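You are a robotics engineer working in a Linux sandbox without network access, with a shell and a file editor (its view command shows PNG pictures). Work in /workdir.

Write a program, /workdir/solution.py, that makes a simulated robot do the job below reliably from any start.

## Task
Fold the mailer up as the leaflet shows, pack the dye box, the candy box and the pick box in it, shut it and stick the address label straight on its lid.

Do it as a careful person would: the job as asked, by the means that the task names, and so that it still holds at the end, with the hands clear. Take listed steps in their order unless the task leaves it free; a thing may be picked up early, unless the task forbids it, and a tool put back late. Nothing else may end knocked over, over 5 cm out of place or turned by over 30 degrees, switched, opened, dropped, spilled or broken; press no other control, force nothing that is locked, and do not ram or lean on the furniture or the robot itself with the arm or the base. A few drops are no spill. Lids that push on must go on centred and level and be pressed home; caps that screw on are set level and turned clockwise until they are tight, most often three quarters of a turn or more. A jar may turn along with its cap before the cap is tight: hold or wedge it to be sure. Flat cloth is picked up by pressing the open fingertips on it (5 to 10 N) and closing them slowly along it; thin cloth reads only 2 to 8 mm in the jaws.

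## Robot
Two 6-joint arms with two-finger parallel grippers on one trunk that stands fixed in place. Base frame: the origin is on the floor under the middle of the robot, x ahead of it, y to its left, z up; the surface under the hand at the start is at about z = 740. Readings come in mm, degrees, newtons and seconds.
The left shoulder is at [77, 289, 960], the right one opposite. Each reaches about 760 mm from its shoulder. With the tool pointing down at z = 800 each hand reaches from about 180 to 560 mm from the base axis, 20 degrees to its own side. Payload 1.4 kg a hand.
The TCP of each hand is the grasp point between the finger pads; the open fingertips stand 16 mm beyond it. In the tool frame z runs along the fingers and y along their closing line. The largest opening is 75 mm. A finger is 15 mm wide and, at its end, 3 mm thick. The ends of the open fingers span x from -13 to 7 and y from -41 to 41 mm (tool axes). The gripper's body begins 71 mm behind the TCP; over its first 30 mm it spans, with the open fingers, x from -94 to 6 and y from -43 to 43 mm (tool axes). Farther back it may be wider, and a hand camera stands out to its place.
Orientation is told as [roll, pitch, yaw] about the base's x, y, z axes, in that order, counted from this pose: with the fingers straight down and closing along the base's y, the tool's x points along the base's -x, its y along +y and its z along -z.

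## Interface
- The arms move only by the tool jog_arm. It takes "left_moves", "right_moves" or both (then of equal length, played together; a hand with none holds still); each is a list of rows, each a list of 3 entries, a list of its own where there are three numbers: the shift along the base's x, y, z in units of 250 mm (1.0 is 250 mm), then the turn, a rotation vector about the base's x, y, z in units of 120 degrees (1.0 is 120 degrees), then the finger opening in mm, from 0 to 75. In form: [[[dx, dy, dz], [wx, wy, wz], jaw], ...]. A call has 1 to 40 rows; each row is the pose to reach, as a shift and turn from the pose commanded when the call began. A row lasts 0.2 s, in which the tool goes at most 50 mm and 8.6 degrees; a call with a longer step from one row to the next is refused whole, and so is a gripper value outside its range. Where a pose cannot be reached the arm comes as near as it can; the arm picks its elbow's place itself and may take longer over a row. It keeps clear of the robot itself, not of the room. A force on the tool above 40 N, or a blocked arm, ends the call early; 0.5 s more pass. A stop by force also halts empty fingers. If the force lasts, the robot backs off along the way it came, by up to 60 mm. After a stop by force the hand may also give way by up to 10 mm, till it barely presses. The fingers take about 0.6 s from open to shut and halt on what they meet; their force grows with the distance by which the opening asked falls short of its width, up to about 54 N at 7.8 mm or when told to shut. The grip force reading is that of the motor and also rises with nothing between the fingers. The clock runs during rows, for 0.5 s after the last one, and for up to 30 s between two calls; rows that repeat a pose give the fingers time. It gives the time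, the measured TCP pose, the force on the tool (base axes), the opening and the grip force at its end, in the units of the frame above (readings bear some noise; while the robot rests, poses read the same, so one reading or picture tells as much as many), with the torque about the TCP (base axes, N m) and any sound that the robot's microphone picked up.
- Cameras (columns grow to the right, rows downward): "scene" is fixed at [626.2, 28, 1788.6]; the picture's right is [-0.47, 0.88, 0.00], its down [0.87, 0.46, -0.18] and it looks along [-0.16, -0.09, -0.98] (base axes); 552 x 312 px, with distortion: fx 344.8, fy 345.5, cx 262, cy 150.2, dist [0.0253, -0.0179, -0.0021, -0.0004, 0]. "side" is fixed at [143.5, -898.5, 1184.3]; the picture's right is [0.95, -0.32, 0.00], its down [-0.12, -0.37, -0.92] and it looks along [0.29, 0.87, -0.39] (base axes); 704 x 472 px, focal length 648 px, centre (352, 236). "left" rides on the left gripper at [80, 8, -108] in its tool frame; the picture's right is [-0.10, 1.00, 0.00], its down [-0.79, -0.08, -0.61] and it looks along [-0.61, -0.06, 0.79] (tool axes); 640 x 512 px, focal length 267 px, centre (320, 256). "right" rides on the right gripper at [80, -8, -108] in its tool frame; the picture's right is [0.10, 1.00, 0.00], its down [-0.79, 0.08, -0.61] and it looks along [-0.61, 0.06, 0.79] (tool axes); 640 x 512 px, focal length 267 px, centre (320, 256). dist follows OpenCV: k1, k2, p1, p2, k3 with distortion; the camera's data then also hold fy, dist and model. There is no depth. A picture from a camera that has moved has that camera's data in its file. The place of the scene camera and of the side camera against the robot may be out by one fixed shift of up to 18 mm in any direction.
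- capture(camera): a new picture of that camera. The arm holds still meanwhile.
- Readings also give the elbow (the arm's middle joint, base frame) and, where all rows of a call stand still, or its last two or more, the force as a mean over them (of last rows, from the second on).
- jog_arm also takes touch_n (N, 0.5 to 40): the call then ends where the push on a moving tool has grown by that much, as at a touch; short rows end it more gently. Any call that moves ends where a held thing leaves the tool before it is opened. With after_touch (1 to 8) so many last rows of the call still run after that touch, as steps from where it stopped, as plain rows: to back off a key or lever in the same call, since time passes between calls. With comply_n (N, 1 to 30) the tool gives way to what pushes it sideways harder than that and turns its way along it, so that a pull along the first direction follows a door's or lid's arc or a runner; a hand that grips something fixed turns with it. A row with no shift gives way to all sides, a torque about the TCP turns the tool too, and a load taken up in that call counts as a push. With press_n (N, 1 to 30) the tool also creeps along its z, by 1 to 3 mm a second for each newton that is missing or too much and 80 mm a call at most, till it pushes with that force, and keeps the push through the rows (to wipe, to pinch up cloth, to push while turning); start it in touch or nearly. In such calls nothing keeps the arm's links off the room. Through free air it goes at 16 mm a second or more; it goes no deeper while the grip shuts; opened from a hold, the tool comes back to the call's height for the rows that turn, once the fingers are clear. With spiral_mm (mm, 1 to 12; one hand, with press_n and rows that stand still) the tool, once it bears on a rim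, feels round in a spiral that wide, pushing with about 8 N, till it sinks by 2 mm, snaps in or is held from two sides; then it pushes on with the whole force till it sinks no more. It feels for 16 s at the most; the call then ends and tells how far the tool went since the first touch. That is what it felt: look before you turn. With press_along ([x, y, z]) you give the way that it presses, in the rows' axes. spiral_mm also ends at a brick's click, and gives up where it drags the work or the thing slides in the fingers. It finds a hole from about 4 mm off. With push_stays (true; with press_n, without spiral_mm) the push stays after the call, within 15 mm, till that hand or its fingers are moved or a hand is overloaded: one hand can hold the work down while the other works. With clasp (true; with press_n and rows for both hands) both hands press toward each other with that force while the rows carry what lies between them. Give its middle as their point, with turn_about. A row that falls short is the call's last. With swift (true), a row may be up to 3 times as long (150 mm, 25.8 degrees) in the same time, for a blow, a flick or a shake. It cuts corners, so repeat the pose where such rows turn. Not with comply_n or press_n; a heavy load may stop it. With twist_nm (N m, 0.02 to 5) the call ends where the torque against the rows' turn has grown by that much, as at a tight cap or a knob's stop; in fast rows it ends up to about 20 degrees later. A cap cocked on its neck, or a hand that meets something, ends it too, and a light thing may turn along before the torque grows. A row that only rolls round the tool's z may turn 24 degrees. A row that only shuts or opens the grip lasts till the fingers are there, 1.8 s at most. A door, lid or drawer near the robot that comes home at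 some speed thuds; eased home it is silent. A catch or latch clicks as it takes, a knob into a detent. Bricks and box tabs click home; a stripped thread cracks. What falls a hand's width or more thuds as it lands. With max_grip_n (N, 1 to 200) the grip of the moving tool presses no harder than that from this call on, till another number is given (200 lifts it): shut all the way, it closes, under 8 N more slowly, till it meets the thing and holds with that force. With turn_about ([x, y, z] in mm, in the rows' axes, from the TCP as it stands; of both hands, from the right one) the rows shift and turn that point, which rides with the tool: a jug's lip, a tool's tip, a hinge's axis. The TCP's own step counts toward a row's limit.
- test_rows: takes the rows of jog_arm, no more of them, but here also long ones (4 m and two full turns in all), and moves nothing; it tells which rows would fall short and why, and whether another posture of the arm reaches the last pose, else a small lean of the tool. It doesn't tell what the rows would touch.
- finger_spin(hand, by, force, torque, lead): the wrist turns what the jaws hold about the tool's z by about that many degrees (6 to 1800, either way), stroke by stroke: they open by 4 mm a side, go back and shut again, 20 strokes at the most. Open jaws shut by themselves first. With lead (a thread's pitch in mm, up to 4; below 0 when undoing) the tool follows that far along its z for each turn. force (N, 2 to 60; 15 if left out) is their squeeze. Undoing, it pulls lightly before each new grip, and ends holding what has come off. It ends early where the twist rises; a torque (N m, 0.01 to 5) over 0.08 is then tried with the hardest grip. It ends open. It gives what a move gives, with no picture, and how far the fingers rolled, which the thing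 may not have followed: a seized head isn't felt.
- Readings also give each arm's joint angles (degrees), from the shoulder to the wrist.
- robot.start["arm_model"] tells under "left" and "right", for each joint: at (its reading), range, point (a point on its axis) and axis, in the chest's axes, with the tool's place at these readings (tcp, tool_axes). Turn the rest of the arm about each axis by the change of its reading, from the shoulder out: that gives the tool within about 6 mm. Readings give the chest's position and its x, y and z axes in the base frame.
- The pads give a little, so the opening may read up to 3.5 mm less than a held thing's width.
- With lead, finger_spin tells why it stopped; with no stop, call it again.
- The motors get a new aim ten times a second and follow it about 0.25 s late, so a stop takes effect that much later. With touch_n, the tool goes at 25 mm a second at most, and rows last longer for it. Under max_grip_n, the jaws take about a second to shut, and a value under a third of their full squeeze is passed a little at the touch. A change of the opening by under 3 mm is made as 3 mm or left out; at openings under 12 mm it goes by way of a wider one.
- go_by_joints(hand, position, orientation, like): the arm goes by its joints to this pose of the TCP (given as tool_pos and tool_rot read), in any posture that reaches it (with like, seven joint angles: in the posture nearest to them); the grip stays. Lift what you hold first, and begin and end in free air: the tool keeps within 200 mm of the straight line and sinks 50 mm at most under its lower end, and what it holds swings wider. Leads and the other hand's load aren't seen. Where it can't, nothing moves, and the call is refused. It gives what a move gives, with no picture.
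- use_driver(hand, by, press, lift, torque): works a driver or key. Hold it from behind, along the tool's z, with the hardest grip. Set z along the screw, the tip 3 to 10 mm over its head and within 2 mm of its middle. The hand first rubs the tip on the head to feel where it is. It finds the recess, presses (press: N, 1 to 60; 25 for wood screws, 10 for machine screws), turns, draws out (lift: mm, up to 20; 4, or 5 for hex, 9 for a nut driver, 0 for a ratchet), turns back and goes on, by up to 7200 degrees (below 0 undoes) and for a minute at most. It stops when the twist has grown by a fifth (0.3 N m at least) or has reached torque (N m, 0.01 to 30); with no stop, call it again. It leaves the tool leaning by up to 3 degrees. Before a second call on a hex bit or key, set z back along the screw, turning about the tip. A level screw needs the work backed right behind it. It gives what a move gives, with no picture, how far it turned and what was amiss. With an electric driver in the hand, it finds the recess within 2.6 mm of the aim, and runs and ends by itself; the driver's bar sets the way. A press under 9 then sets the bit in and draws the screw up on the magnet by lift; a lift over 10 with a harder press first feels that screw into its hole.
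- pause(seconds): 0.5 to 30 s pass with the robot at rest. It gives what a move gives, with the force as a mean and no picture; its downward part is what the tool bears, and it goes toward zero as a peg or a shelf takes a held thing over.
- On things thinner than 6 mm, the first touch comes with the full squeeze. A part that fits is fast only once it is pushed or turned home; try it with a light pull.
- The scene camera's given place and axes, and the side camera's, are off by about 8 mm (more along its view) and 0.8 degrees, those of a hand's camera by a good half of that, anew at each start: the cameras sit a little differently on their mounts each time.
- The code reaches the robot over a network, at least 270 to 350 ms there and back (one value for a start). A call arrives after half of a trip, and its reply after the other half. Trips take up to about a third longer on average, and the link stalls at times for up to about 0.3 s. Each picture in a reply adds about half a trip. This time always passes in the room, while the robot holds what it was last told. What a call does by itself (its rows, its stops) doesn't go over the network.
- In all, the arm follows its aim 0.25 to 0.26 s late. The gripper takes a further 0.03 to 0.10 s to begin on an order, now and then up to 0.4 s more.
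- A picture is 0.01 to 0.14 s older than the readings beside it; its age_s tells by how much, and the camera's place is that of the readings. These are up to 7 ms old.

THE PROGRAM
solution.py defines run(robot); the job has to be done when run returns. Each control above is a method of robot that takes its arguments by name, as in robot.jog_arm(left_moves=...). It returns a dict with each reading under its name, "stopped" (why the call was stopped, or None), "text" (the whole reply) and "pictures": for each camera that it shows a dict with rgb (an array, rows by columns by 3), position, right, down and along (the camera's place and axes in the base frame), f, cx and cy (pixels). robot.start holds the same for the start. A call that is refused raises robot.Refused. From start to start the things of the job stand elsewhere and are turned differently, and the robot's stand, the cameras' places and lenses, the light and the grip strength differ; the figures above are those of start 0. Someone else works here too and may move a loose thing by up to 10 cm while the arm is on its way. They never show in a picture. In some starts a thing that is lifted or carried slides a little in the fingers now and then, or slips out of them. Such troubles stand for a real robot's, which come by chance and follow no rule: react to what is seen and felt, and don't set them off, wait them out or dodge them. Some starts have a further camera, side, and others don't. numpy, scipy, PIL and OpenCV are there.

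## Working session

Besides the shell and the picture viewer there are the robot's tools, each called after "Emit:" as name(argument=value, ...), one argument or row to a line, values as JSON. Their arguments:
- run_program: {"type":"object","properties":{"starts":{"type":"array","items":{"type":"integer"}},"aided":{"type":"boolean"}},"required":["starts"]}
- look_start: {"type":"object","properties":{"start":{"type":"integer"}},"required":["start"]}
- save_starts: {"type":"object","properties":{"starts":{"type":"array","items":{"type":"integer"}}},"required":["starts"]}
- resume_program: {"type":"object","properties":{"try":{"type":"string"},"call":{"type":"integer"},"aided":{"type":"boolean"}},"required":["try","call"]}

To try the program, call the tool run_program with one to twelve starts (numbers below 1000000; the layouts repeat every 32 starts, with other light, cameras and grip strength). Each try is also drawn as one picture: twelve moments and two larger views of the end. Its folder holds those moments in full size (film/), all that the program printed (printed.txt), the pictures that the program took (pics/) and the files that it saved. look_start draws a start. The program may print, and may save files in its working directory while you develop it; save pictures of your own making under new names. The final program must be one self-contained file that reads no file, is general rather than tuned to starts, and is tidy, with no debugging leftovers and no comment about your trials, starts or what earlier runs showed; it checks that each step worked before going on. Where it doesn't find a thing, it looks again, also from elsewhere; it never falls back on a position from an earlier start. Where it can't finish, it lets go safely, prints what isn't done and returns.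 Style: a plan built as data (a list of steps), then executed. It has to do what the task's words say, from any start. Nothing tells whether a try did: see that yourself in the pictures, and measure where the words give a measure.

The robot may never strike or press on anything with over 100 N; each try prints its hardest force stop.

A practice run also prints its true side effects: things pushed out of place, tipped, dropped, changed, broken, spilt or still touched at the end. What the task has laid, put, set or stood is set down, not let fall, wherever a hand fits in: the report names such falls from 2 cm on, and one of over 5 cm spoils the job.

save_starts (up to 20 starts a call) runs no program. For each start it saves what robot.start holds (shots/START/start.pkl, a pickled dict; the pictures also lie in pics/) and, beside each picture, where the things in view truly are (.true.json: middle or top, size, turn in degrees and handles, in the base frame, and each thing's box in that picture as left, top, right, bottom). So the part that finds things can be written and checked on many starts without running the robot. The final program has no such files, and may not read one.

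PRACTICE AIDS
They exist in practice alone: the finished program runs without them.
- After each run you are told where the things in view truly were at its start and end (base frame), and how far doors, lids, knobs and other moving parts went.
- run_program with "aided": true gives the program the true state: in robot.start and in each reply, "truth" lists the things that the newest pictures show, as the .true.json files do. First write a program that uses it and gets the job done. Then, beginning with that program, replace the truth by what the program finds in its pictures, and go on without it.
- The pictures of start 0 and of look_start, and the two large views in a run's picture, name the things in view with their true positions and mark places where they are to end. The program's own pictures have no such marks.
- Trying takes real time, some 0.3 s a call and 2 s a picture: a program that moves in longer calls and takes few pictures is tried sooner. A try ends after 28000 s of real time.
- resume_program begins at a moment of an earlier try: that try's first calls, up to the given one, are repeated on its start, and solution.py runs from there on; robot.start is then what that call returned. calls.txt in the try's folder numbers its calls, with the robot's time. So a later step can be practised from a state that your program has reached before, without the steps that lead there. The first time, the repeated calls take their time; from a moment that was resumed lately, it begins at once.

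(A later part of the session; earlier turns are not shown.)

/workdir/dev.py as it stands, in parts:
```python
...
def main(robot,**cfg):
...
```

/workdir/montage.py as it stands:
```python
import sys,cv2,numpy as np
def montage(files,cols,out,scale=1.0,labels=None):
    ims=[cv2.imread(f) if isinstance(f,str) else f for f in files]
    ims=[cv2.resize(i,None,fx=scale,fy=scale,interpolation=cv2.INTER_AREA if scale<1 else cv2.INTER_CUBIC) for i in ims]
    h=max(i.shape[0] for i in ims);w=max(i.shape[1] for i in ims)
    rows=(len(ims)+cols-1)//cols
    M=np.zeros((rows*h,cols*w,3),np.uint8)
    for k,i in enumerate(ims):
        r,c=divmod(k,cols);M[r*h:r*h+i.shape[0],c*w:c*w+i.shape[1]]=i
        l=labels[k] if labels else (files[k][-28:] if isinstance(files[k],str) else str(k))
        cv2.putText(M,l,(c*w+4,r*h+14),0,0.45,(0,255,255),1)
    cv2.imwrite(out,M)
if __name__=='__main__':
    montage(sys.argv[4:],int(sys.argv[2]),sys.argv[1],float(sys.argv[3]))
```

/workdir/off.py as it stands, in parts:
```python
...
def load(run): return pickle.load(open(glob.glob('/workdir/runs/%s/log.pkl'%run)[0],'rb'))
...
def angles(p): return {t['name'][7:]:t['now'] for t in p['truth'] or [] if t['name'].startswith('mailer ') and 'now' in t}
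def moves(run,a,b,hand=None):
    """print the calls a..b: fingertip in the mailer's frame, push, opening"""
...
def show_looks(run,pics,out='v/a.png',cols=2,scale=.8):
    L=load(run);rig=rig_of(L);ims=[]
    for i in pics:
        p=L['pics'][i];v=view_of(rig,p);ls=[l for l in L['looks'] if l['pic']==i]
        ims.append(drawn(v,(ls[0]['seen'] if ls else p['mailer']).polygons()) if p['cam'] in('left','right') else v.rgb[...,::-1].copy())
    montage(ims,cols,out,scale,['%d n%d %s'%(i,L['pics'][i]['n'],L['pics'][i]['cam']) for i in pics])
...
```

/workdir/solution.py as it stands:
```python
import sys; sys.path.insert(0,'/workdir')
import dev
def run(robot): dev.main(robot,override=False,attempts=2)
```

View /workdir/v/a.png

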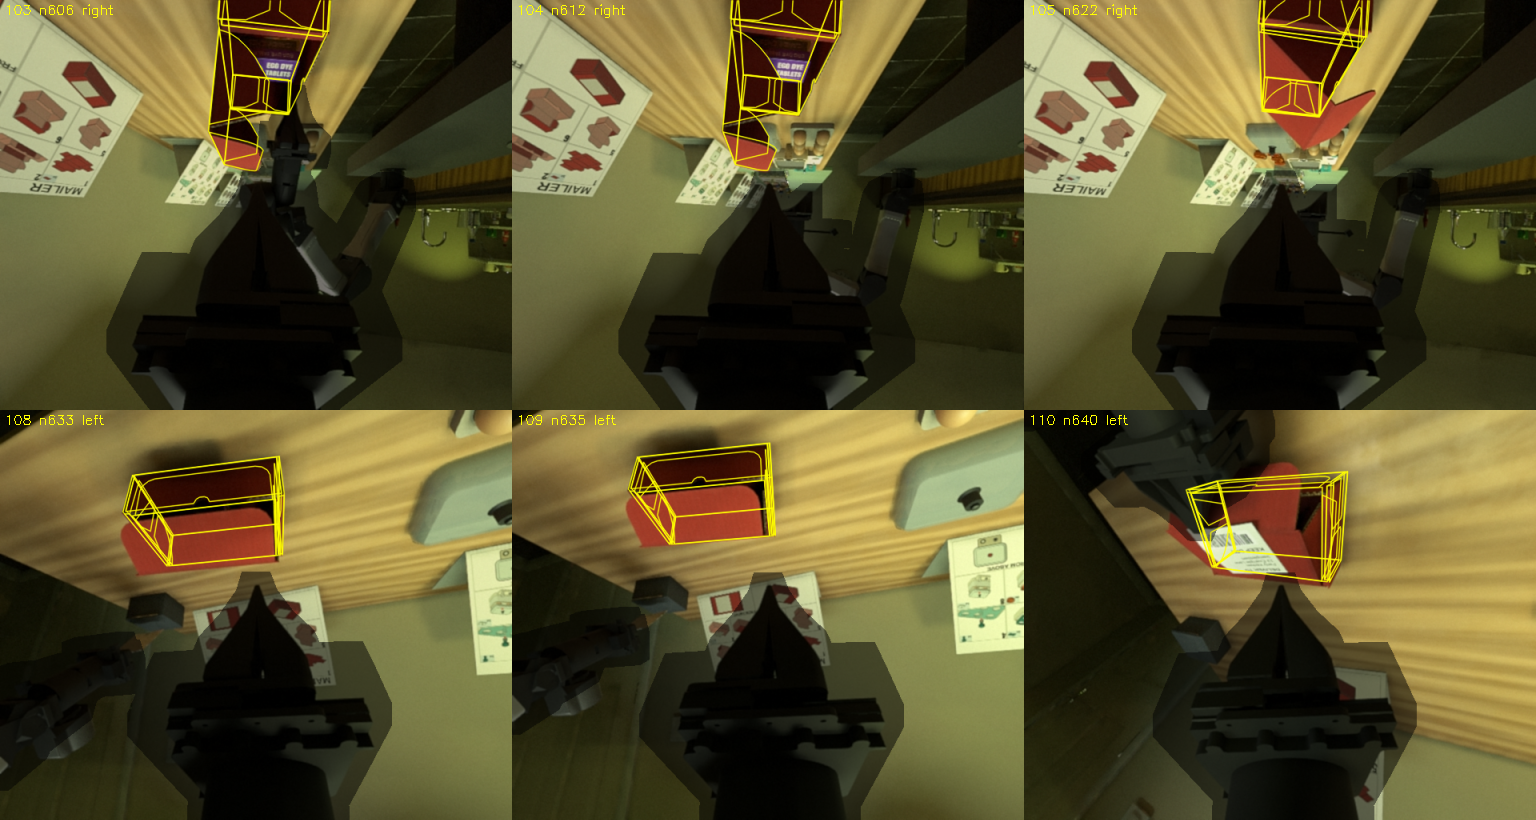

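```bash
cd /workdir; python3 - <<'E'
from off import *
L=load('132_start9')
for m in L['moves']:
    if 647<=m['n']<=653: print(m['n'],m['kw'],m['read']['time'],m['read']['right_tool_pos'],m['read']['right_tool_rot'],m['aim']['right'][0],m['read']['right_joint angles'],m['read']['stopped'],m['read']['right_elbow'])
print(m['read'].keys())
print();moves('132_start27',45,70)
L=load('132_start27')
for m in L['moves']:
    if 45<=m['n']<=60: print(m['n'],m['control'],m['read']['right_tool_pos'],m['read']['right_tool_rot'],m['aim']['right'][0],m['read']['right_joint angles'],m['read']['stopped'],m['where'][-5:])
E
grep -rn "would meet" --include=*.py --include=printed.txt . | grep -v solution.py | grep -v job.py | cut -c1-400 | head
```

```text
647 {} 1362.0 [334.3, -61.7, 821.7] [-65.6, -0.2, 40.6] [332.3 -60.2 816.6] [61.3, 65.1, 0.0, 67.6, 85.1, 148.5, 42.6] None [184.0, -72.1, 1071.1]
648 {} 1364.6 [315.0, -43.5, 832.2] [-64.7, -10.8, 40.0] [334.  -60.7 822.1] [65.1, 61.3, 0.0, 70.1, 85.1, 148.5, 52.9] None [166.1, -71.9, 1087.0]
649 {} 1365.6 [315.1, -43.7, 832.2] [-64.7, -10.8, 40.0] [316.5 -42.1 832.7] [65.1, 61.3, 0.0, 70.2, 85.1, 148.5, 53.0] None [166.1, -71.9, 1087.0]
650 {} 1367.0 [315.7, -44.7, 831.7] [-64.7, -10.8, 39.8] [306.2 -31.8 880.5] [65.0, 61.3, 0.0, 70.3, 85.0, 148.5, 53.0] None [166.1, -71.9, 1087.0]
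651 {} 1369.9 [315.0, -44.2, 831.6] [-64.7, -10.8, 40.0] [306.2 -31.8 880.5] [65.1, 61.3, 0.0, 70.3, 85.0, 148.5, 53.0] None [166.1, -71.9, 1087.0]
652 {} 1373.4 [355.3, -352.3, 907.1] [-3.0, 2.9, 14.1] [306.2 -31.8 880.5] [-5.2, 18.6, 0.0, 100.2, 62.9, 93.7, -19.3] None [164.0, -308.9, 1210.0]
653 {} 1375.9 [284.9, -126.5, 941.7] [-5.8, -23.2, 3.1] [ 343.6 -341.5  957.2] [43.5, -2.7, 0.0, 115.8, 52.6, 109.3, 39.1] None [65.0, -294.8, 1224.0]
dict_keys(['stopped', 'time', 'left_tool_pos', 'left_tool_rot', 'left_contact_force', 'left_ft_torque', 'left_opening', 'left_gripper_force', 'left_joint angles', 'left_elbow', 'right_tool_pos', 'right_tool_rot', 'right_contact_force', 'right_ft_torque', 'right_opening', 'right_gripper_force', 'right_joint angles', 'right_elbow', "right joints allow a turn about the tool's z of", 'chest position', 'chest axes'])

45 76 travel:407  r tip [334.4   7.5 200.2] jaw 75.0 push [ 0. -3.  1.] F [-3. -0. -1.]  
46 84 travel:407  r tip [ 465.1 -106.    99.4] jaw 75.0 push [ 0.  0. -0.] F [1. 0. 1.]  
48 91 travel:407  r tip [ 450.7 -130.1   92.3] jaw 65.1 push [ 39.   1. -31.] F [1. 0. 1.]  
50 92 miss:450  r tip [ 451.4 -128.    70.7] jaw 65.1 push [ 192.  -17. -162.] F [-0. -0.  2.]  
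53 94 nudge:413  l tip [342.5  -2.4 202.4] jaw 75.0 push [ 0. -0.  2.] F [-2. -1. -2.]  
54 96 grip:410   
55 98 nudge:413   
56 99 anchor:489   
57 100 nudge:413  r tip [ 451.4 -126.2   72.6] jaw 65.1 push [-7. -0.  6.] F [-1.  0. -3.]  
58 102 grip:410  r tip [ 452.  -125.2   73.3] jaw 75.0 push [-6. -1.  5.] F [-1. -0.  1.]  
59 102 nudge:413   stopped in row 1 (right hand): the arm w
60 104 nudge:413  r tip [ 452.2 -124.7   76.3] jaw 75.0 push [-5.  0.  5.] F [ 1. -0. -2.]  
61 105 grip:410   
62 107 nudge:413  r tip [ 452.4 -125.   133.5] jaw 75.0 push [-1. -0.  1.] F [ 0.  0. -2.]  
63 108 anchor:489   
64 111 travel:407  r tip [344.1   1.6 200.3] jaw 75.0 push [-2. -1. -1.] F [-3.  1. -2.]  
65 115 travel:407  r tip [ 469.6 -109.   100.6] jaw 75.0 push [-0.  0. -5.] F [-1.  0.  2.]  
67 122 travel:407  r tip [ 448.6 -126.4   86.6] jaw 65.1 push [ 5.  1. -4.] F [2. 0. 0.]  
69 124 miss:450  r tip [ 449.5 -125.8   68.3] jaw 65.1 push [ 174.  -11. -141.] F [-0.  1.  2.]  
45 jog_arm [334.7, -339.1, 955.4] [0.5, -1.4, 1.7] [ 369.4 -284.9  869.9] [-7.1, 9.7, 0.0, 99.5, 69.6, 89.2, -8.9] None ['survey:1192', 'rest:1177', 'travel:407', 'follow:422', 'send:431']
46 jog_arm [219.6, -465.8, 855.8] [-1.1, 1.8, -38.8] [ 329.7 -340.2  956.1] [-44.2, 9.3, 0.0, 124.5, 48.0, 91.3, -5.3] None ['picture_of:1153', 'picture:1145', 'travel:407', 'follow:422', 'send:431']
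48 jog_arm [201.9, -444.7, 847.4] [2.1, 40.0, 71.3] [ 220.6 -466.7  855.5] [-4.0, 9.1, 0.0, 148.2, 37.3, 127.7, -69.6] None ['move_box:1919', 'take_box:1877', 'travel:407', 'follow:422', 'send:431']
50 jog_arm [203.5, -445.2, 825.7] [2.0, 40.2, 72.0] [ 205.  -445.9  842. ] [-3.9, 14.5, 0.0, 149.7, 29.7, 128.1, -70.4] None ['take_box:1881', 'miss:450', 'go:377', 'follow:422', 'send:431']
53 jog_arm [203.6, -445.0, 825.2] [2.1, 40.2, 72.2] [ 203.8 -445.7  784. ] [-3.8, 14.7, 0.0, 149.7, 29.7, 128.1, -70.4] None ['perform:2370', 'let_go:2354', 'nudge:413', 'follow:422', 'send:431']
54 jog_arm [203.7, -445.0, 825.2] [2.0, 40.2, 72.2] [ 203.8 -445.7  784. ] [-3.8, 14.7, 0.0, 149.6, 29.7, 128.1, -70.4] None ['let_go:2355', 'leave:479', 'grip:410', 'follow:422', 'send:431']
55 jog_arm [203.8, -445.0, 825.2] [2.0, 40.2, 72.2] [ 203.8 -445.7  784. ] [-3.8, 14.7, 0.0, 149.6, 29.7, 128.1, -70.4] None ['let_go:2355', 'leave:482', 'nudge:413', 'follow:422', 'send:431']
56 go_by_joints [203.8, -445.0, 825.2] [2.0, 40.2, 72.1] [ 203.8 -445.7  784. ] [-3.8, 14.7, 0.0, 149.6, 29.7, 128.1, -70.4] None ['perform:2370', 'let_go:2355', 'leave:483', 'anchor:489']
57 jog_arm [205.2, -445.1, 827.6] [1.3, 40.1, 71.7] [ 203.8 -445.   825.2] [-3.8, 13.9, 0.0, 149.5, 30.0, 128.1, -70.4] None ['perform:2370', 'let_go:2354', 'nudge:413', 'follow:422', 'send:431']
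58 jog_arm [206.2, -445.7, 828.2] [1.2, 40.1, 71.7] [ 203.8 -445.   829.2] [-3.9, 13.8, 0.0, 149.4, 30.1, 128.2, -70.5] None ['let_go:2355', 'leave:479', 'grip:410', 'follow:422', 'send:431']
59 jog_arm [206.3, -445.7, 828.2] [1.1, 40.0, 71.7] [ 203.8 -445.   829.2] [-3.9, 13.7, 0.0, 149.4, 30.1, 128.2, -70.6] stopped in row 1 (right hand): the arm was blocked (hand on the robot's body); the commanded pose is now the measured one ['let_go:2355', 'leave:482', 'nudge:413', 'follow:422', 'send:431']
60 jog_arm [206.6, -446.0, 831.3] [0.6, 39.9, 71.2] [ 206.3 -445.7  828.2] [-4.0, 12.7, 0.0, 149.4, 30.7, 128.2, -70.6] None ['perform:2370', 'let_go:2354', 'nudge:413', 'follow:422', 'send:431']
./src/b_arm.py:326:        if "would meet the robot" in reply["text"] and np.linalg.norm(self.aim[0] - self.reading()[0]) > 25:
./runs/013_start28/printed.txt:12:   ! None ['right hand out of reach, approached as far as the arm can: row 6 (row 6: the arm would meet the other arm; short by 6.0 mm and 0.0 degrees)']
./runs/013_start28/printed.txt:14:   ! None ['right hand out of reach, approached as far as the arm can: row 7 (row 7: the arm would meet the other arm; short by 6.0 mm and 0.0 degrees)']
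./runs/013_start28/printed.txt:16:   ! None ['right hand out of reach, approached as far as the arm can: row 8 (row 8: the arm would meet the other arm; short by 9.0 mm and 0.0 degrees)']
./runs/016_start28/printed.txt:5:   ! None ["right hand out of reach, approached as far as the arm can: row 2 (row 2: the arm would meet the robot's body; short by 1.0 mm and 0.0 degrees)"]
./runs/016_start28/printed.txt:6:   ! None ["right hand out of reach, approached as far as the arm can: row 1 (row 1: the arm would meet the robot's body; short by 2.0 mm and 0.0 degrees)"]
./runs/016_start28/printed.txt:7:   ! None ["right hand out of reach, approached as far as the arm can: row 1 (row 1: the arm would meet the robot's body; short by 2.0 mm and 0.0 degrees)"]
./runs/016_start28/printed.txt:8:   ! None ["right hand out of reach, approached as far as the arm can: row 1 (row 1: the arm would meet the robot's body; short by 2.0 mm and 0.0 degrees)"]
./runs/016_start28/printed.txt:9:   ! None ["right hand out of reach, approached as far as the arm can: row 1 (row 1: the arm would meet the robot's body; short by 2.0 mm and 0.0 degrees)"]
./runs/016_start28/printed.txt:10:   ! None ["right hand out of reach, approached as far as the arm can: row 1 (row 1: the arm would meet the robot's body; short by 2.0 mm and 0.0 degrees)"]
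```

```bash
cd /workdir; python3 - <<'E'
from off import *
moves('132_start2',528,560);
L=load('132_start2')
for i in range(76,96):
    p=L['pics'][i];t={t['name']:t for t in p['truth']};m=t.get('mailer');c=t.get('candy box');print(i,p['n'],p['cam'],m and (m['centre'],m['yaw'],m.get('tilt')),c and (c['centre'],c['yaw'],c.get('tilt')))
show_looks('132_start2',[77,80,81,82,84,85],cols=3,scale=.8)
E
```

```text
529 1091 travel:407  r tip [306.2 -74.8 198.5] jaw 0.0 push [ 0. -1.  4.] F [-3.  1. -1.]  
530 1094 travel:407  l tip [  62.8 -114.4  167.6] jaw 0.0 push [0. 0. 2.] F [-3.  2. -1.] r tip [306.6 -76.1 198.8] jaw 0.0 push [ 0. -0.  3.] F [-2.  0. -1.]  
532 1097 travel:407  l tip [374.8 -59.3 198.6] jaw 0.0 push [-1. -3.  4.] F [-3. -1. -1.]  
533 1099 travel:407  l tip [234.1 104.8 102.2] jaw 74.4 push [-0. -0. -5.] F [-1.  0.  0.]  
535 1106 travel:407  l tip [241.6  72.3  88.4] jaw 69.4 push [-1.  1. -5.] F [-0. -0.  2.]  
537 1108 miss:450  l tip [242.2  72.4  29.5] jaw 69.4 push [-1.  1. -4.] F [-3.  1.  2.]  
538 1110 take_box:1882  l tip [241.1  75.8   6. ] jaw 69.4 push [-1.  1. -5.] F [-1. -1.  2.]  
539 1113 take_box:1883  l tip [241.2  75.8   4.9] jaw 49.3 push [-1.  1. -3.] F [-2. -0.  2.]  
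540 1116 move_box:1922  l tip [103.  172.3  38.3] jaw 49.3 push [ 2. -3. -2.] F [-6.  4.  1.]  
541 1118 miss:450  l tip [105.6 164.6  18. ] jaw 49.3 push [-0.  1. -3.] F [0. 1. 2.]  
542 1120 set_box_down:1894  l tip [107.6 163.5   3.8] jaw 49.3 push [-1.  1. -5.] F [-4.  2.  4.]  
543 1121 grip:410  l tip [107.1 164.5   1.7] jaw 62.3 push [-0.  1. -3.] F [-6.  2.  2.]  
544 1123 set_box_down:1898  l tip [123.1 158.7 102.9] jaw 62.3 push [ 1. -1.  4.] F [-0.  0. -2.]  
545 1126 travel:407  l tip [146.1 154.4  98.1] jaw 75.0 push [0. 2. 1.] F [ 7. -2. -0.]  
547 1129 travel:407  l tip [115.3 159.7  82.6] jaw 70.1 push [-0.  0.  3.] F [ 7. -2. -0.]  
549 1131 miss:450  l tip [115.5 160.8  30.8] jaw 70.1 push [-2.  1. -4.] F [ 1. -1.  1.]  
550 1133 take_box:1882  l tip [113.4 161.7   6.2] jaw 70.1 push [-2.  1. -4.] F [0. 1. 1.]  
551 1136 take_box:1883  l tip [111.8 162.8   5.6] jaw 49.3 push [-1.  1. -2.] F [-5.  3.  1.]  
552 1138 put_in_mailer:2028  l tip [111.5 165.2 101. ] jaw 49.3 push [ 2. -3.  6.] F [ 0.  0. -2.]  
553 1145 travel:407  l tip [ -0.9 -33.8 118.5] jaw 49.3 push [1. 0. 0.] F [-3.  5. -0.]  
555 1147 put_in_mailer:2033  l tip [ 3.2 -7.4 90.9] jaw 49.3 push [-1.  2. -2.] F [-4.  3.  0.]  
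556 1149 miss:450  l tip [ 2.8 -3.7 69.8] jaw 50.5 push [0. 0. 0.] F [-1. -2.  8.]  stopped in row 7 (left hand): the force 
558 1151 nudge:413  l tip [ 6.4 -7.3 71.7] jaw 50.2 push [-2.  2. -0.] F [-1.  3. -0.]  
559 1153 grip:410  l tip [ 7.5 -8.4 70.5] jaw 75.0 push [-2.  2.  1.] F [ 3. -4. -1.]  
560 1155 nudge:413  l tip [ -0.4 -40.6 133.2] jaw 75.0 push [-0.  1.  2.] F [-0.  2. -2.]  
76 531 left ([391.0, -33.0, 741.0], -89.0, 0) ([460.0, 211.0, 748.0], 90.0, 0)
77 534 left ([391.0, -33.0, 741.0], -89.0, 0) ([460.0, 211.0, 748.0], 90.0, 0)
78 536 left ([391.0, -33.0, 741.0], -89.0, 0) ([460.0, 211.0, 748.0], 90.0, 0)
79 546 left ([424.0, -90.0, 741.0], -123.0, 0) ([552.0, 81.0, 748.0], 120.0, 0)
80 548 left ([424.0, -90.0, 741.0], -123.0, 0) ([552.0, 81.0, 748.0], 120.0, 0)
81 554 left ([424.0, -90.0, 741.0], -123.0, 0) ([363.0, -34.0, 860.0], -179.0, 1)
82 557 scene ([424.0, -90.0, 741.0], -123.0, 0) ([392.0, -31.0, 819.0], -180.0, 10)
83 568 left ([424.0, -90.0, 741.0], -123.0, 0) ([355.0, -29.0, 780.0], -70.0, 90)
84 570 left ([424.0, -90.0, 741.0], -123.0, 0) ([355.0, -29.0, 780.0], -70.0, 90)
85 574 left ([442.0, -101.0, 741.0], -126.0, 0) ([375.0, -37.0, 775.0], 144.0, 49)
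86 576 left ([442.0, -101.0, 741.0], -126.0, 0) ([375.0, -37.0, 775.0], 144.0, 49)
87 580 left ([442.0, -101.0, 741.0], -126.0, 0) ([375.0, -37.0, 775.0], 144.0, 49)
88 582 left ([442.0, -101.0, 741.0], -126.0, 0) ([375.0, -37.0, 775.0], 144.0, 49)
89 586 left ([442.0, -101.0, 741.0], -126.0, 0) ([375.0, -37.0, 775.0], 144.0, 49)
90 588 left ([442.0, -101.0, 741.0], -126.0, 0) ([375.0, -37.0, 775.0], 144.0, 49)
91 592 left ([442.0, -101.0, 741.0], -126.0, 0) ([375.0, -37.0, 775.0], 144.0, 49)
92 594 left ([442.0, -101.0, 741.0], -126.0, 0) ([375.0, -37.0, 775.0], 144.0, 49)
93 598 left ([442.0, -101.0, 741.0], -126.0, 0) ([375.0, -37.0, 775.0], 144.0, 49)
94 600 left ([442.0, -101.0, 741.0], -126.0, 0) ([375.0, -37.0, 775.0], 144.0, 49)
95 603 scene ([442.0, -101.0, 741.0], -126.0, 0) ([375.0, -37.0, 775.0], 144.0, 49)
```

View /workdir/v/a.png

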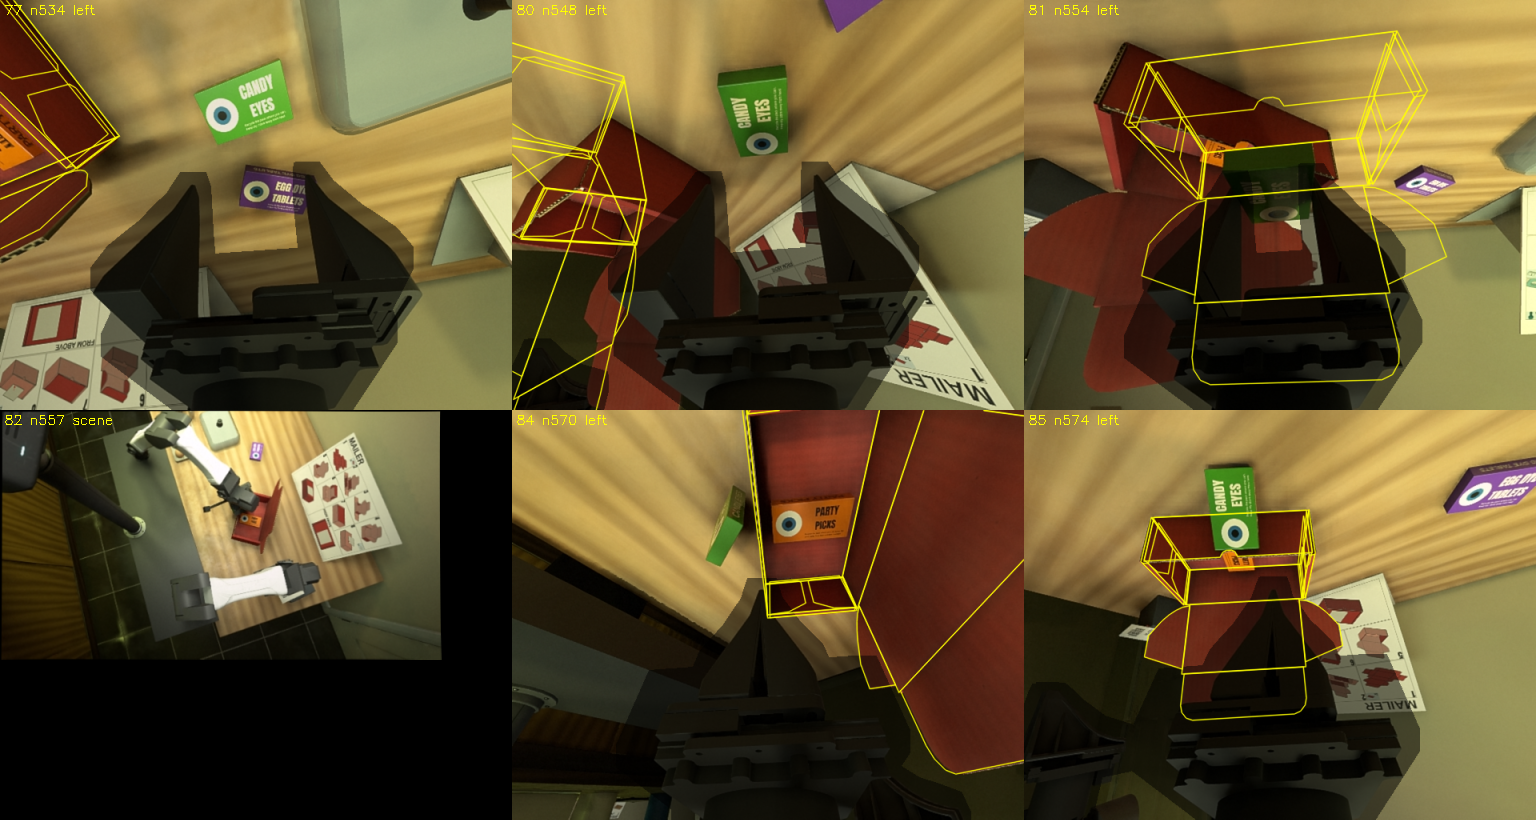

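```bash
cd /workdir; python3 - <<'E'
from off import *
L=load('132_start15')
for i in range(20,len(L['pics'])):
    p=L['pics'][i];t={t['name']:t for t in p['truth']};m=t.get('mailer');c=t.get('candy box');d=t.get('dye box');e=t.get('pulp tray')
    ms=[x for x in L['moves'] if x['n']<p['n']][-1]
    if i<62: print(i,p['n'],p['cam'],[w.split(':')[0] for w in ms['where'][:4]],m and (m['centre'][:2],m['yaw']),c and (c['centre'],c['yaw'],c.get('tilt')),d and (d['centre'],d['yaw']),e and e['centre'][:2],{k:v for k,v in angles(p).items() if v>3})
E
```

```text
20 48 left ['park_box', 'look_for_box', 'picture_of', 'picture'] ([478.0, -156.0], -108.0) ([685.0, 100.0, 748.0], 16.0, 0) ([541.0, 154.0, 748.0], -116.0) None {}
21 50 left ['park_boxes', 'park_box', 'move_box', 'take_box'] ([478.0, -156.0], -108.0) ([685.0, 100.0, 748.0], 16.0, 0) ([541.0, 154.0, 748.0], -116.0) None {}
22 57 left ['park_box', 'look_for_box', 'picture_of', 'picture'] ([478.0, -156.0], -108.0) ([685.0, 100.0, 748.0], 16.0, 0) ([587.0, 205.0, 748.0], -115.0) None {}
23 59 left ['look_for_box', 'look_for_box', 'picture_of', 'picture'] ([478.0, -156.0], -108.0) ([685.0, 100.0, 748.0], 16.0, 0) ([587.0, 205.0, 748.0], -115.0) [454.0, 368.0] {}
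24 61 left ['park_boxes', 'park_box', 'move_box', 'take_box'] ([478.0, -156.0], -108.0) ([685.0, 100.0, 748.0], 16.0, 0) ([587.0, 205.0, 748.0], -115.0) [454.0, 368.0] {}
25 71 left ['park_box', 'look_for_box', 'picture_of', 'picture'] ([478.0, -156.0], -108.0) ([685.0, 100.0, 748.0], 16.0, 0) ([638.0, 216.0, 748.0], -179.0) [454.0, 368.0] {}
26 73 left ['park_box', 'look_for_box', 'picture_of', 'picture'] ([478.0, -156.0], -108.0) ([685.0, 100.0, 748.0], 16.0, 0) ([638.0, 216.0, 748.0], -179.0) None {}
27 80 left ['park_box', 'look_for_box', 'picture_of', 'picture'] ([475.0, -158.0], -106.0) ([554.0, 130.0, 748.0], 34.0, 0) ([638.0, 216.0, 748.0], -179.0) None {}
28 82 left ['park_boxes', 'park_box', 'move_box', 'take_box'] ([475.0, -158.0], -106.0) ([554.0, 130.0, 748.0], 34.0, 0) ([638.0, 216.0, 748.0], -179.0) None {}
29 92 left ['park_box', 'look_for_box', 'picture_of', 'picture'] ([475.0, -158.0], -106.0) ([532.0, 265.0, 757.0], 60.0, 23) ([638.0, 216.0, 748.0], -179.0) [455.0, 373.0] {}
30 95 right ['bring_blank', 'look_at_leaf', 'look', 'picture'] ([475.0, -158.0], -106.0) ([532.0, 265.0, 757.0], 60.0, 23) ([638.0, 216.0, 748.0], -179.0) None {}
31 97 right ['raise_leaf', 'look_at_leaf', 'look', 'picture'] ([475.0, -158.0], -106.0) ([532.0, 265.0, 757.0], 60.0, 23) ([638.0, 216.0, 748.0], -179.0) None {}
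32 109 right ['raise_leaf', 'look_at_leaf', 'look', 'picture'] ([475.0, -158.0], -106.0) ([532.0, 265.0, 757.0], 60.0, 23) ([638.0, 216.0, 748.0], -179.0) None {'right back ear': 3.6}
33 121 right ['raise_leaf', 'look_at_leaf', 'look', 'picture'] ([475.0, -154.0], -105.0) ([532.0, 265.0, 757.0], 60.0, 23) ([638.0, 216.0, 748.0], -179.0) None {'right back ear': 22.6}
34 135 right ['raise_leaf', 'look_at_leaf', 'look', 'picture'] ([474.0, -150.0], -105.0) ([532.0, 265.0, 757.0], 60.0, 23) ([638.0, 216.0, 748.0], -179.0) None {'right back ear': 35.0}
35 152 right ['raise_leaf', 'look_at_leaf', 'look', 'picture'] ([472.0, -151.0], -104.0) ([532.0, 265.0, 757.0], 60.0, 23) ([638.0, 216.0, 748.0], -179.0) None {'right back ear': 67.4}
36 154 right ['bring_blank', 'look_at_leaf', 'look', 'picture'] ([472.0, -151.0], -104.0) ([532.0, 265.0, 757.0], 60.0, 23) ([638.0, 216.0, 748.0], -179.0) None {'right back ear': 67.4}
37 163 right ['bring_blank', 'look_at_leaf', 'look', 'picture'] ([451.0, -39.0], -104.0) ([532.0, 265.0, 757.0], 60.0, 23) ([638.0, 216.0, 748.0], -179.0) None {'right back ear': 67.4}
38 165 right ['bring_blank', 'look_at_leaf', 'look', 'picture'] ([451.0, -39.0], -104.0) ([532.0, 265.0, 757.0], 60.0, 23) ([638.0, 216.0, 748.0], -179.0) None {'right back ear': 67.4}
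39 174 right ['bring_blank', 'look_at_leaf', 'look', 'picture'] ([453.0, -38.0], -105.0) ([532.0, 265.0, 757.0], 60.0, 23) ([638.0, 216.0, 748.0], -179.0) None {'right back ear': 66.4}
40 176 right ['bring_blank', 'look_at_leaf', 'look', 'picture'] ([453.0, -38.0], -105.0) ([532.0, 265.0, 757.0], 60.0, 23) ([638.0, 216.0, 748.0], -179.0) None {'right back ear': 66.4}
41 185 right ['bring_blank', 'look_at_leaf', 'look', 'picture'] ([453.0, -38.0], -105.0) ([532.0, 265.0, 757.0], 60.0, 23) ([638.0, 216.0, 748.0], -179.0) None {'right back ear': 67.4}
42 187 right ['bring_blank', 'look_at_leaf', 'look', 'picture'] ([453.0, -38.0], -105.0) ([532.0, 265.0, 757.0], 60.0, 23) ([638.0, 216.0, 748.0], -179.0) None {'right back ear': 67.4}
43 196 right ['bring_blank', 'look_at_leaf', 'look', 'picture'] ([453.0, -39.0], -105.0) ([532.0, 265.0, 757.0], 60.0, 23) ([638.0, 216.0, 748.0], -179.0) None {'right back ear': 67.4}
44 198 right ['bring_blank', 'look_at_leaf', 'look', 'picture'] ([453.0, -39.0], -105.0) ([532.0, 265.0, 757.0], 60.0, 23) ([638.0, 216.0, 748.0], -179.0) None {'right back ear': 67.4}
45 207 right ['bring_blank', 'look_at_leaf', 'look', 'picture'] ([453.0, -38.0], -105.0) ([532.0, 265.0, 757.0], 60.0, 23) ([638.0, 216.0, 748.0], -179.0) None {'right back ear': 67.4}
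46 209 right ['bring_blank', 'look_at_leaf', 'look', 'picture'] ([453.0, -38.0], -105.0) ([532.0, 265.0, 757.0], 60.0, 23) ([638.0, 216.0, 748.0], -179.0) None {'right back ear': 67.4}
47 218 right ['bring_blank', 'look_at_leaf', 'look', 'picture'] ([452.0, -37.0], -105.0) ([532.0, 265.0, 757.0], 60.0, 23) ([638.0, 216.0, 748.0], -179.0) None {'right back ear': 67.4}
48 220 right ['bring_blank', 'look_at_leaf', 'look', 'picture'] ([452.0, -37.0], -105.0) ([532.0, 265.0, 757.0], 60.0, 23) ([638.0, 216.0, 748.0], -179.0) None {'right back ear': 67.4}
49 229 right ['bring_blank', 'look_at_leaf', 'look', 'picture'] ([453.0, -38.0], -105.0) ([532.0, 265.0, 757.0], 60.0, 23) ([638.0, 216.0, 748.0], -179.0) None {'right back ear': 67.4}
50 230 scene ['bring_blank', 'look_at_leaf', 'look', 'picture'] ([453.0, -38.0], -105.0) ([532.0, 265.0, 757.0], 60.0, 23) ([638.0, 216.0, 748.0], -179.0) None {'right back ear': 67.4}
51 241 left ['park_box', 'look_for_box', 'picture_of', 'picture'] ([453.0, -38.0], -105.0) ([532.0, 265.0, 757.0], 60.0, 23) ([638.0, 216.0, 748.0], -179.0) [455.0, 373.0] {}
52 243 left ['park_boxes', 'park_box', 'move_box', 'take_box'] ([453.0, -38.0], -105.0) ([532.0, 265.0, 757.0], 60.0, 23) ([638.0, 216.0, 748.0], -179.0) [455.0, 373.0] {}
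53 253 left ['park_box', 'look_for_box', 'picture_of', 'picture'] ([453.0, -38.0], -105.0) ([530.0, 268.0, 757.0], 58.0, 24) ([638.0, 216.0, 748.0], -179.0) [456.0, 376.0] {}
54 256 right ['park_box', 'look_for_box', 'picture_of', 'picture'] ([453.0, -38.0], -105.0) ([530.0, 268.0, 757.0], 58.0, 24) ([638.0, 216.0, 748.0], -179.0) [456.0, 376.0] {}
55 259 left ['park_box', 'look_for_box', 'picture_of', 'picture'] ([453.0, -38.0], -105.0) ([530.0, 268.0, 757.0], 58.0, 24) ([638.0, 216.0, 748.0], -179.0) None {}
56 261 left ['park_boxes', 'park_box', 'move_box', 'take_box'] ([453.0, -38.0], -105.0) ([530.0, 268.0, 757.0], 58.0, 24) ([638.0, 216.0, 748.0], -179.0) [456.0, 376.0] {}
57 271 left ['park_box', 'look_for_box', 'picture_of', 'picture'] ([453.0, -38.0], -105.0) ([530.0, 268.0, 757.0], 58.0, 24) ([638.0, 218.0, 748.0], -180.0) [456.0, 376.0] {}
58 274 right ['bring_blank', 'look_at_leaf', 'look', 'picture'] ([453.0, -38.0], -105.0) ([530.0, 268.0, 757.0], 58.0, 24) ([638.0, 218.0, 748.0], -180.0) None {'right back ear': 67.4}
59 283 right ['bring_blank', 'look_at_leaf', 'look', 'picture'] ([453.0, -38.0], -105.0) ([530.0, 268.0, 757.0], 58.0, 24) ([638.0, 218.0, 748.0], -180.0) None {'right back ear': 67.4}
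60 285 right ['bring_blank', 'look_at_leaf', 'look', 'picture'] ([453.0, -38.0], -105.0) ([530.0, 268.0, 757.0], 58.0, 24) ([638.0, 218.0, 748.0], -180.0) None {'right back ear': 67.4}
61 294 right ['bring_blank', 'look_at_leaf', 'look', 'picture'] ([454.0, -39.0], -105.0) ([530.0, 268.0, 757.0], 58.0, 24) ([638.0, 218.0, 748.0], -180.0) None {'right back ear': 67.4}
```

View /workdir/runs/132_start15/film.png

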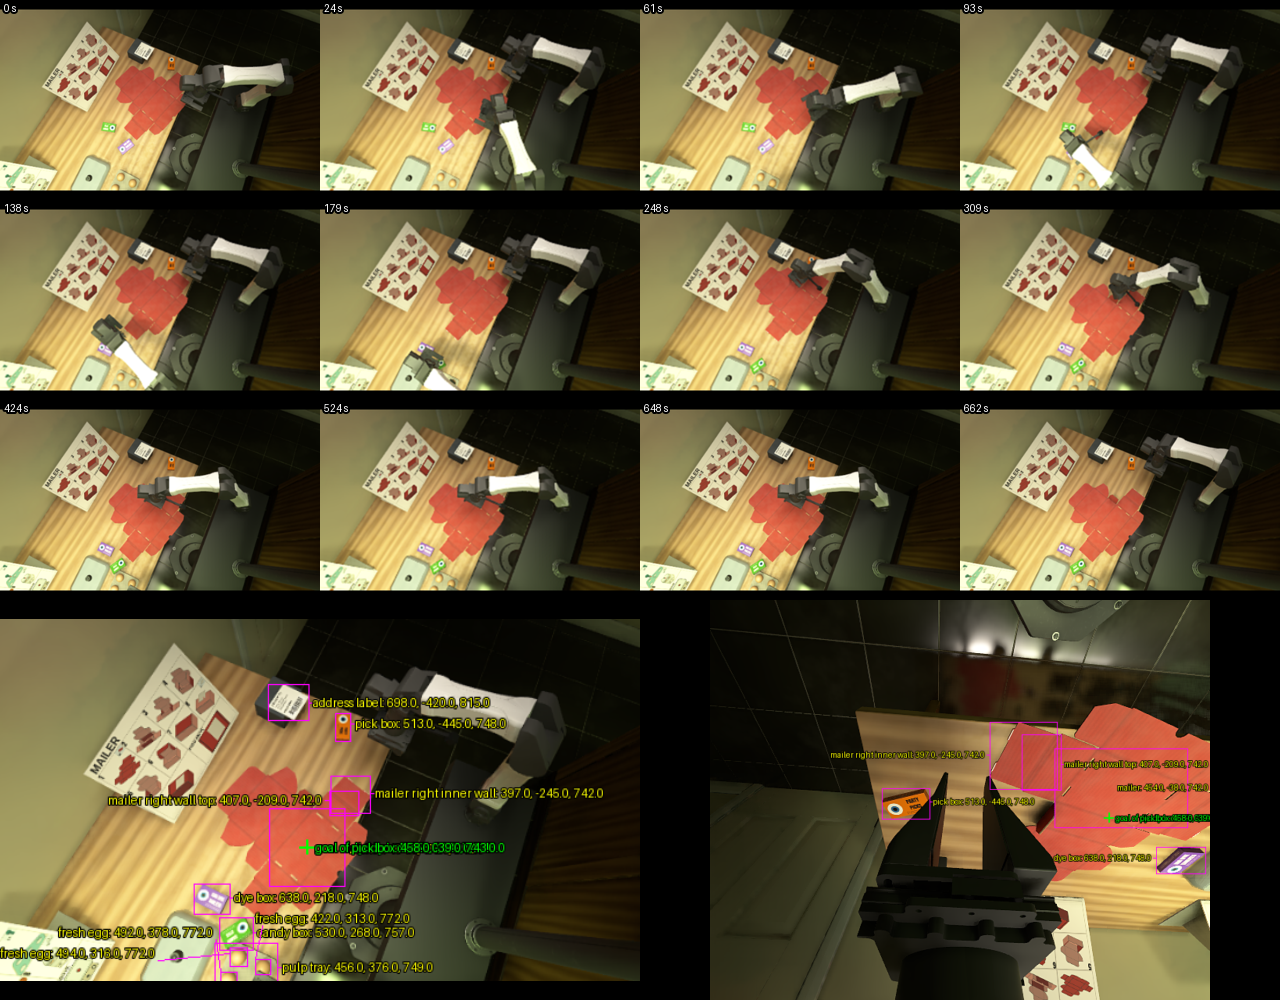

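```bash
cd /workdir; cp job.py /workdir/old/job_132.py; cat > solution.py <<'E'
import sys; sys.path.insert(0,'/workdir')
import dev
def run(robot): dev.main(robot,override=False,attempts=2,last=0)
E
```

```text
(no output)
```

Emit:
run_program(
  starts=[33,36,37,38,39,40,42,43,44,45,46,48],
  aided=true,
)

```text
start 33: the program ran to its end; ended at 80 s after 47 calls; force stops 0; side effects: none; picture: runs/133_start33/film.png
truly, at the start (base frame, mm): mailer middle [521.0, -17.0, 741.0], turned 122.0 degrees; dye box middle [288.0, 94.0, 748.0], turned 103.0 degrees; mailer inside top [517.0, -19.0, 743.0], turned 122.0 degrees; candy box middle [382.0, 253.0, 748.0], turned -131.0 degrees; pick box middle [309.0, -342.0, 748.0], turned 108.0 degrees; address label middle [439.0, -350.0, 815.0], turned -115.0 degrees; mailer tuck flap middle [288.0, -164.0, 741.0], turned to -0.0 degrees (shut 90.0, open 0.0); mailer left lid wing middle [426.0, -216.0, 741.0], turned to 0.0 degrees (shut 90.0, open 0.0); mailer lid middle [363.0, -116.0, 741.0], turned to -0.0 degrees (shut 90.0, open 0.0); label feeder middle [471.0, -365.0, 777.0], turned -115.0 degrees; mailer right lid wing middle [300.0, -16.0, 741.0], turned to 0.0 degrees (shut 90.0, open 0.0); mailer left back ear middle [510.0, -173.0, 741.0], turned to 0.0 degrees (shut 90.0, open 0.0); mailer right back ear middle [375.0, 41.0, 741.0], turned to 0.0 degrees (shut 90.0, open 0.0); mailer back wall middle [441.0, -67.0, 741.0], turned to -0.0 degrees (shut 90.0, open 0.0); mailer right inner wall middle [406.0, 165.0, 741.0], turned to 0.0 degrees (shut 90.0, open 0.0); mailer right wall top middle [426.0, 133.0, 741.0], turned to 0.0 degrees (shut 90.0, open 0.0)
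truly, at the end (base frame, mm): mailer middle [521.0, -17.0, 741.0], turned 122.0 degrees; dye box middle [288.0, 94.0, 748.0], turned 103.0 degrees; mailer inside top [517.0, -19.0, 743.0], turned 122.0 degrees; candy box middle [382.0, 253.0, 748.0], turned -131.0 degrees; pick box middle [309.0, -342.0, 748.0], turned 108.0 degrees; address label middle [439.0, -350.0, 815.0], turned -115.0 degrees; fresh egg middle [340.0, 356.0, 772.0], turned -90.0 degrees; fresh egg middle [268.0, 356.0, 772.0], turned -90.0 degrees; fresh egg middle [340.0, 418.0, 772.0], turned -90.0 degrees; pulp tray middle [304.0, 418.0, 749.0], turned -90.0 degrees; label feeder middle [471.0, -365.0, 777.0], turned -115.0 degrees; fresh egg middle [340.0, 480.0, 772.0], turned -90.0 degrees; cooker lid middle [487.0, 428.0, 778.0], turned -88.0 degrees; mailer left lid wing middle [426.0, -216.0, 741.0], turned to 0.0 degrees (shut 90.0, open 0.0); water beaker middle [382.0, 538.0, 773.0], turned -90.0 degrees; mailer tuck flap middle [288.0, -164.0, 741.0], turned to -0.0 degrees (shut 90.0, open 0.0)
truly, parts that move: mailer tuck flap turns from 90 (shut) to 0 (open) degrees: -0 at the start, -0 to -0 on the way, -0 at the end; mailer left lid wing turns from 90 (shut) to 0 (open) degrees: 0 at the start, 0 to 0 on the way, 0 at the end; mailer lid turns from 90 (shut) to 0 (open) degrees: -0 at the start, -0 to -0 on the way, -0 at the end; mailer right lid wing turns from 90 (shut) to 0 (open) degrees: 0 at the start, 0 to 0 on the way, 0 at the end; mailer left back ear turns from 90 (shut) to 0 (open) degrees: 0 at the start, 0 to 0 on the way, 0 at the end; mailer right back ear turns from 90 (shut) to 0 (open) degrees: 0 at the start, 0 to 0 on the way, 0 at the end; mailer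 back wall turns from 90 (shut) to 0 (open) degrees: -0 at the start, -0 to -0 on the way, -0 at the end; mailer right inner wall turns from 90 (shut) to 0 (open) degrees: 0 at the start, 0 to 0 on the way, 0 at the end
0 survey n45 t75 M 512,-17,122 d-9,-0,-0 
end M 512,-17,122 d-9,-0,-0  real 96

start 36: the program ran to its end; ended at 88 s after 53 calls; force stops 0; side effects: none; picture: runs/133_start36/film.png
truly, at the start (base frame, mm): mailer middle [340.0, -74.0, 741.0], turned -57.0 degrees; dye box middle [239.0, 252.0, 748.0], turned -1.0 degrees; mailer inside top [343.0, -72.0, 743.0], turned -57.0 degrees; candy box middle [354.0, 263.0, 748.0], turned 7.0 degrees; pick box middle [340.0, -382.0, 748.0], turned 66.0 degrees; address label middle [516.0, -380.0, 815.0], turned -90.0 degrees; mailer left outer wall middle [265.0, 42.0, 741.0], turned to -0.0 degrees (shut 90.0, open 0.0); mailer left wall top middle [244.0, 75.0, 741.0], turned to 0.0 degrees (shut 90.0, open 0.0); mailer right front ear middle [330.0, -231.0, 741.0], turned to -0.0 degrees (shut 90.0, open 0.0); mailer left inner wall middle [224.0, 106.0, 741.0], turned to 0.0 degrees (shut 90.0, open 0.0); mailer left front ear middle [194.0, -18.0, 741.0], turned to -0.0 degrees (shut 90.0, open 0.0); mailer left back ear middle [350.0, 82.0, 741.0], turned to 0.0 degrees (shut 90.0, open 0.0); mailer right wall top middle [435.0, -223.0, 741.0], turned to 0.0 degrees (shut 90.0, open 0.0); mailer right outer wall middle [414.0, -191.0, 741.0], turned to -0.0 degrees (shut 90.0, open 0.0); mailer right inner wall middle [455.0, -255.0, 741.0], turned to 0.0 degrees (shut 90.0, open 0.0); mailer front wall middle [261.0, -125.0, 741.0], turned to 0.0 degrees (shut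 90.0, open 0.0)
truly, at the end (base frame, mm): mailer middle [340.0, -74.0, 741.0], turned -57.0 degrees; dye box middle [239.0, 252.0, 748.0], turned -1.0 degrees; mailer inside top [343.0, -72.0, 743.0], turned -57.0 degrees; candy box middle [354.0, 263.0, 748.0], turned 7.0 degrees; pick box middle [340.0, -382.0, 748.0], turned 66.0 degrees; address label middle [516.0, -380.0, 815.0], turned -90.0 degrees; fresh egg middle [290.0, 356.0, 772.0], turned -90.0 degrees; fresh egg middle [290.0, 418.0, 772.0], turned -90.0 degrees; fresh egg middle [218.0, 356.0, 772.0], turned -90.0 degrees; cooker lid middle [437.0, 428.0, 778.0], turned -88.0 degrees; fresh egg middle [218.0, 418.0, 772.0], turned -90.0 degrees; fresh egg middle [290.0, 480.0, 772.0], turned -90.0 degrees; pulp tray middle [254.0, 418.0, 749.0], turned -90.0 degrees; mailer right front ear middle [330.0, -231.0, 741.0], turned to -0.0 degrees (shut 90.0, open 0.0); fresh egg middle [218.0, 480.0, 772.0], turned -90.0 degrees; mailer right inner wall middle [455.0, -255.0, 741.0], turned to 0.0 degrees (shut 90.0, open 0.0)
truly, parts that move: mailer left outer wall turns from 90 (shut) to 0 (open) degrees: -0 at the start, -0 to -0 on the way, -0 at the end; mailer left wall top turns from 90 (shut) to 0 (open) degrees: 0 at the start, 0 to 0 on the way, 0 at the end; mailer right front ear turns from 90 (shut) to 0 (open) degrees: -0 at the start, -0 to -0 on the way, -0 at the end; mailer left inner wall turns from 90 (shut) to 0 (open) degrees: 0 at the start, 0 to 0 on the way, 0 at the end; mailer left front ear turns from 90 (shut) to 0 (open) degrees: -0 at the start, -0 to -0 on the way, -0 at the end; mailer left back ear turns from 90 (shut) to 0 (open) degrees: 0 at the start, 0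 to 0 on the way, 0 at the end; mailer right wall top turns from 90 (shut) to 0 (open) degrees: 0 at the start, 0 to 0 on the way, 0 at the end; mailer right outer wall turns from 90 (shut) to 0 (open) degrees: -0 at the start, -0 to -0 on the way, -0 at the end
0 survey n51 t82 M 344,-80,-58 d4,-6,-1 
end M 344,-80,-58 d4,-6,-1  real 111

start 37: the program ran to its end; ended at 80 s after 47 calls; force stops 0; side effects: none; picture: runs/133_start37/film.png
truly, at the start (base frame, mm): mailer middle [392.0, -123.0, 741.0], turned -113.0 degrees; dye box middle [354.0, 125.0, 748.0], turned 36.0 degrees; mailer inside top [395.0, -124.0, 743.0], turned -113.0 degrees; candy box middle [649.0, 111.0, 748.0], turned -82.0 degrees; pick box middle [461.0, -431.0, 748.0], turned 54.0 degrees; address label middle [598.0, -422.0, 815.0], turned -88.0 degrees; mailer left front ear middle [357.0, 30.0, 741.0], turned to -0.0 degrees (shut 90.0, open 0.0); mailer front wall middle [306.0, -86.0, 741.0], turned to 0.0 degrees (shut 90.0, open 0.0); mailer left outer wall middle [447.0, 5.0, 741.0], turned to -0.0 degrees (shut 90.0, open 0.0); mailer left wall top middle [462.0, 40.0, 741.0], turned to 0.0 degrees (shut 90.0, open 0.0); mailer right front ear middle [257.0, -202.0, 741.0], turned to -0.0 degrees (shut 90.0, open 0.0); mailer left inner wall middle [477.0, 74.0, 741.0], turned to 0.0 degrees (shut 90.0, open 0.0); mailer left back ear middle [527.0, -43.0, 741.0], turned to 0.0 degrees (shut 90.0, open 0.0); mailer back wall middle [478.0, -160.0, 741.0], turned to -0.0 degrees (shut 90.0, open 0.0); mailer right outer wall middle [337.0, -250.0, 741.0], turned to -0.0 degrees (shut 90.0, open 0.0); mailer right inner wall middle [307.0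, -320.0, 741.0], turned to 0.0 degrees (shut 90.0, open 0.0)
truly, at the end (base frame, mm): mailer middle [392.0, -123.0, 741.0], turned -113.0 degrees; dye box middle [354.0, 125.0, 748.0], turned 36.0 degrees; mailer inside top [395.0, -124.0, 743.0], turned -113.0 degrees; candy box middle [649.0, 111.0, 748.0], turned -82.0 degrees; pick box middle [461.0, -431.0, 748.0], turned 54.0 degrees; address label middle [598.0, -422.0, 815.0], turned -88.0 degrees; fresh egg middle [318.0, 368.0, 772.0], turned -90.0 degrees; fresh egg middle [318.0, 306.0, 772.0], turned -90.0 degrees; fresh egg middle [390.0, 368.0, 772.0], turned -90.0 degrees; fresh egg middle [390.0, 306.0, 772.0], turned -90.0 degrees; fresh egg middle [318.0, 430.0, 772.0], turned -90.0 degrees; pulp tray middle [354.0, 368.0, 749.0], turned -90.0 degrees; fresh egg middle [390.0, 430.0, 772.0], turned -90.0 degrees; mailer right inner wall middle [307.0, -320.0, 741.0], turned to 0.0 degrees (shut 90.0, open 0.0); mailer right wall top middle [322.0, -285.0, 741.0], turned to 0.0 degrees (shut 90.0, open 0.0); mailer right outer wall middle [337.0, -250.0, 741.0], turned to -0.0 degrees (shut 90.0, open 0.0)
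truly, parts that move: mailer left front ear turns from 90 (shut) to 0 (open) degrees: -0 at the start, -0 to -0 on the way, -0 at the end; mailer front wall turns from 90 (shut) to 0 (open) degrees: 0 at the start, 0 to 0 on the way, 0 at the end; mailer left outer wall turns from 90 (shut) to 0 (open) degrees: -0 at the start, -0 to -0 on the way, -0 at the end; mailer left wall top turns from 90 (shut) to 0 (open) degrees: 0 at the start, 0 to 0 on the way, 0 at the end; mailer right front ear turns from 90 (shut) to 0 (open) degrees: -0 at the start, -0 to -0 on the way, -0 at the end; mailer left inner wall turns from 90 (shut) to 0 (open) degrees: 0 at the start, 0 to 0 on the way, 0 at the end; mailer left back ear turns from 90 (shut) to 0 (open) degrees: 0 at the start, 0 to 0 on the way, 0 at the end; mailer back wall turns from 90 (shut) to 0 (open) degrees: -0 at the start, -0 to -0 on the way, -0 at the end
0 survey n45 t74 M 390,-118,-113 d-2,5,0 
end M 390,-118,-113 d-2,5,0  real 103

start 38: the program ran to its end; ended at 171 s after 103 calls; force stops 0; side effects: none; picture: runs/133_start38/film.png
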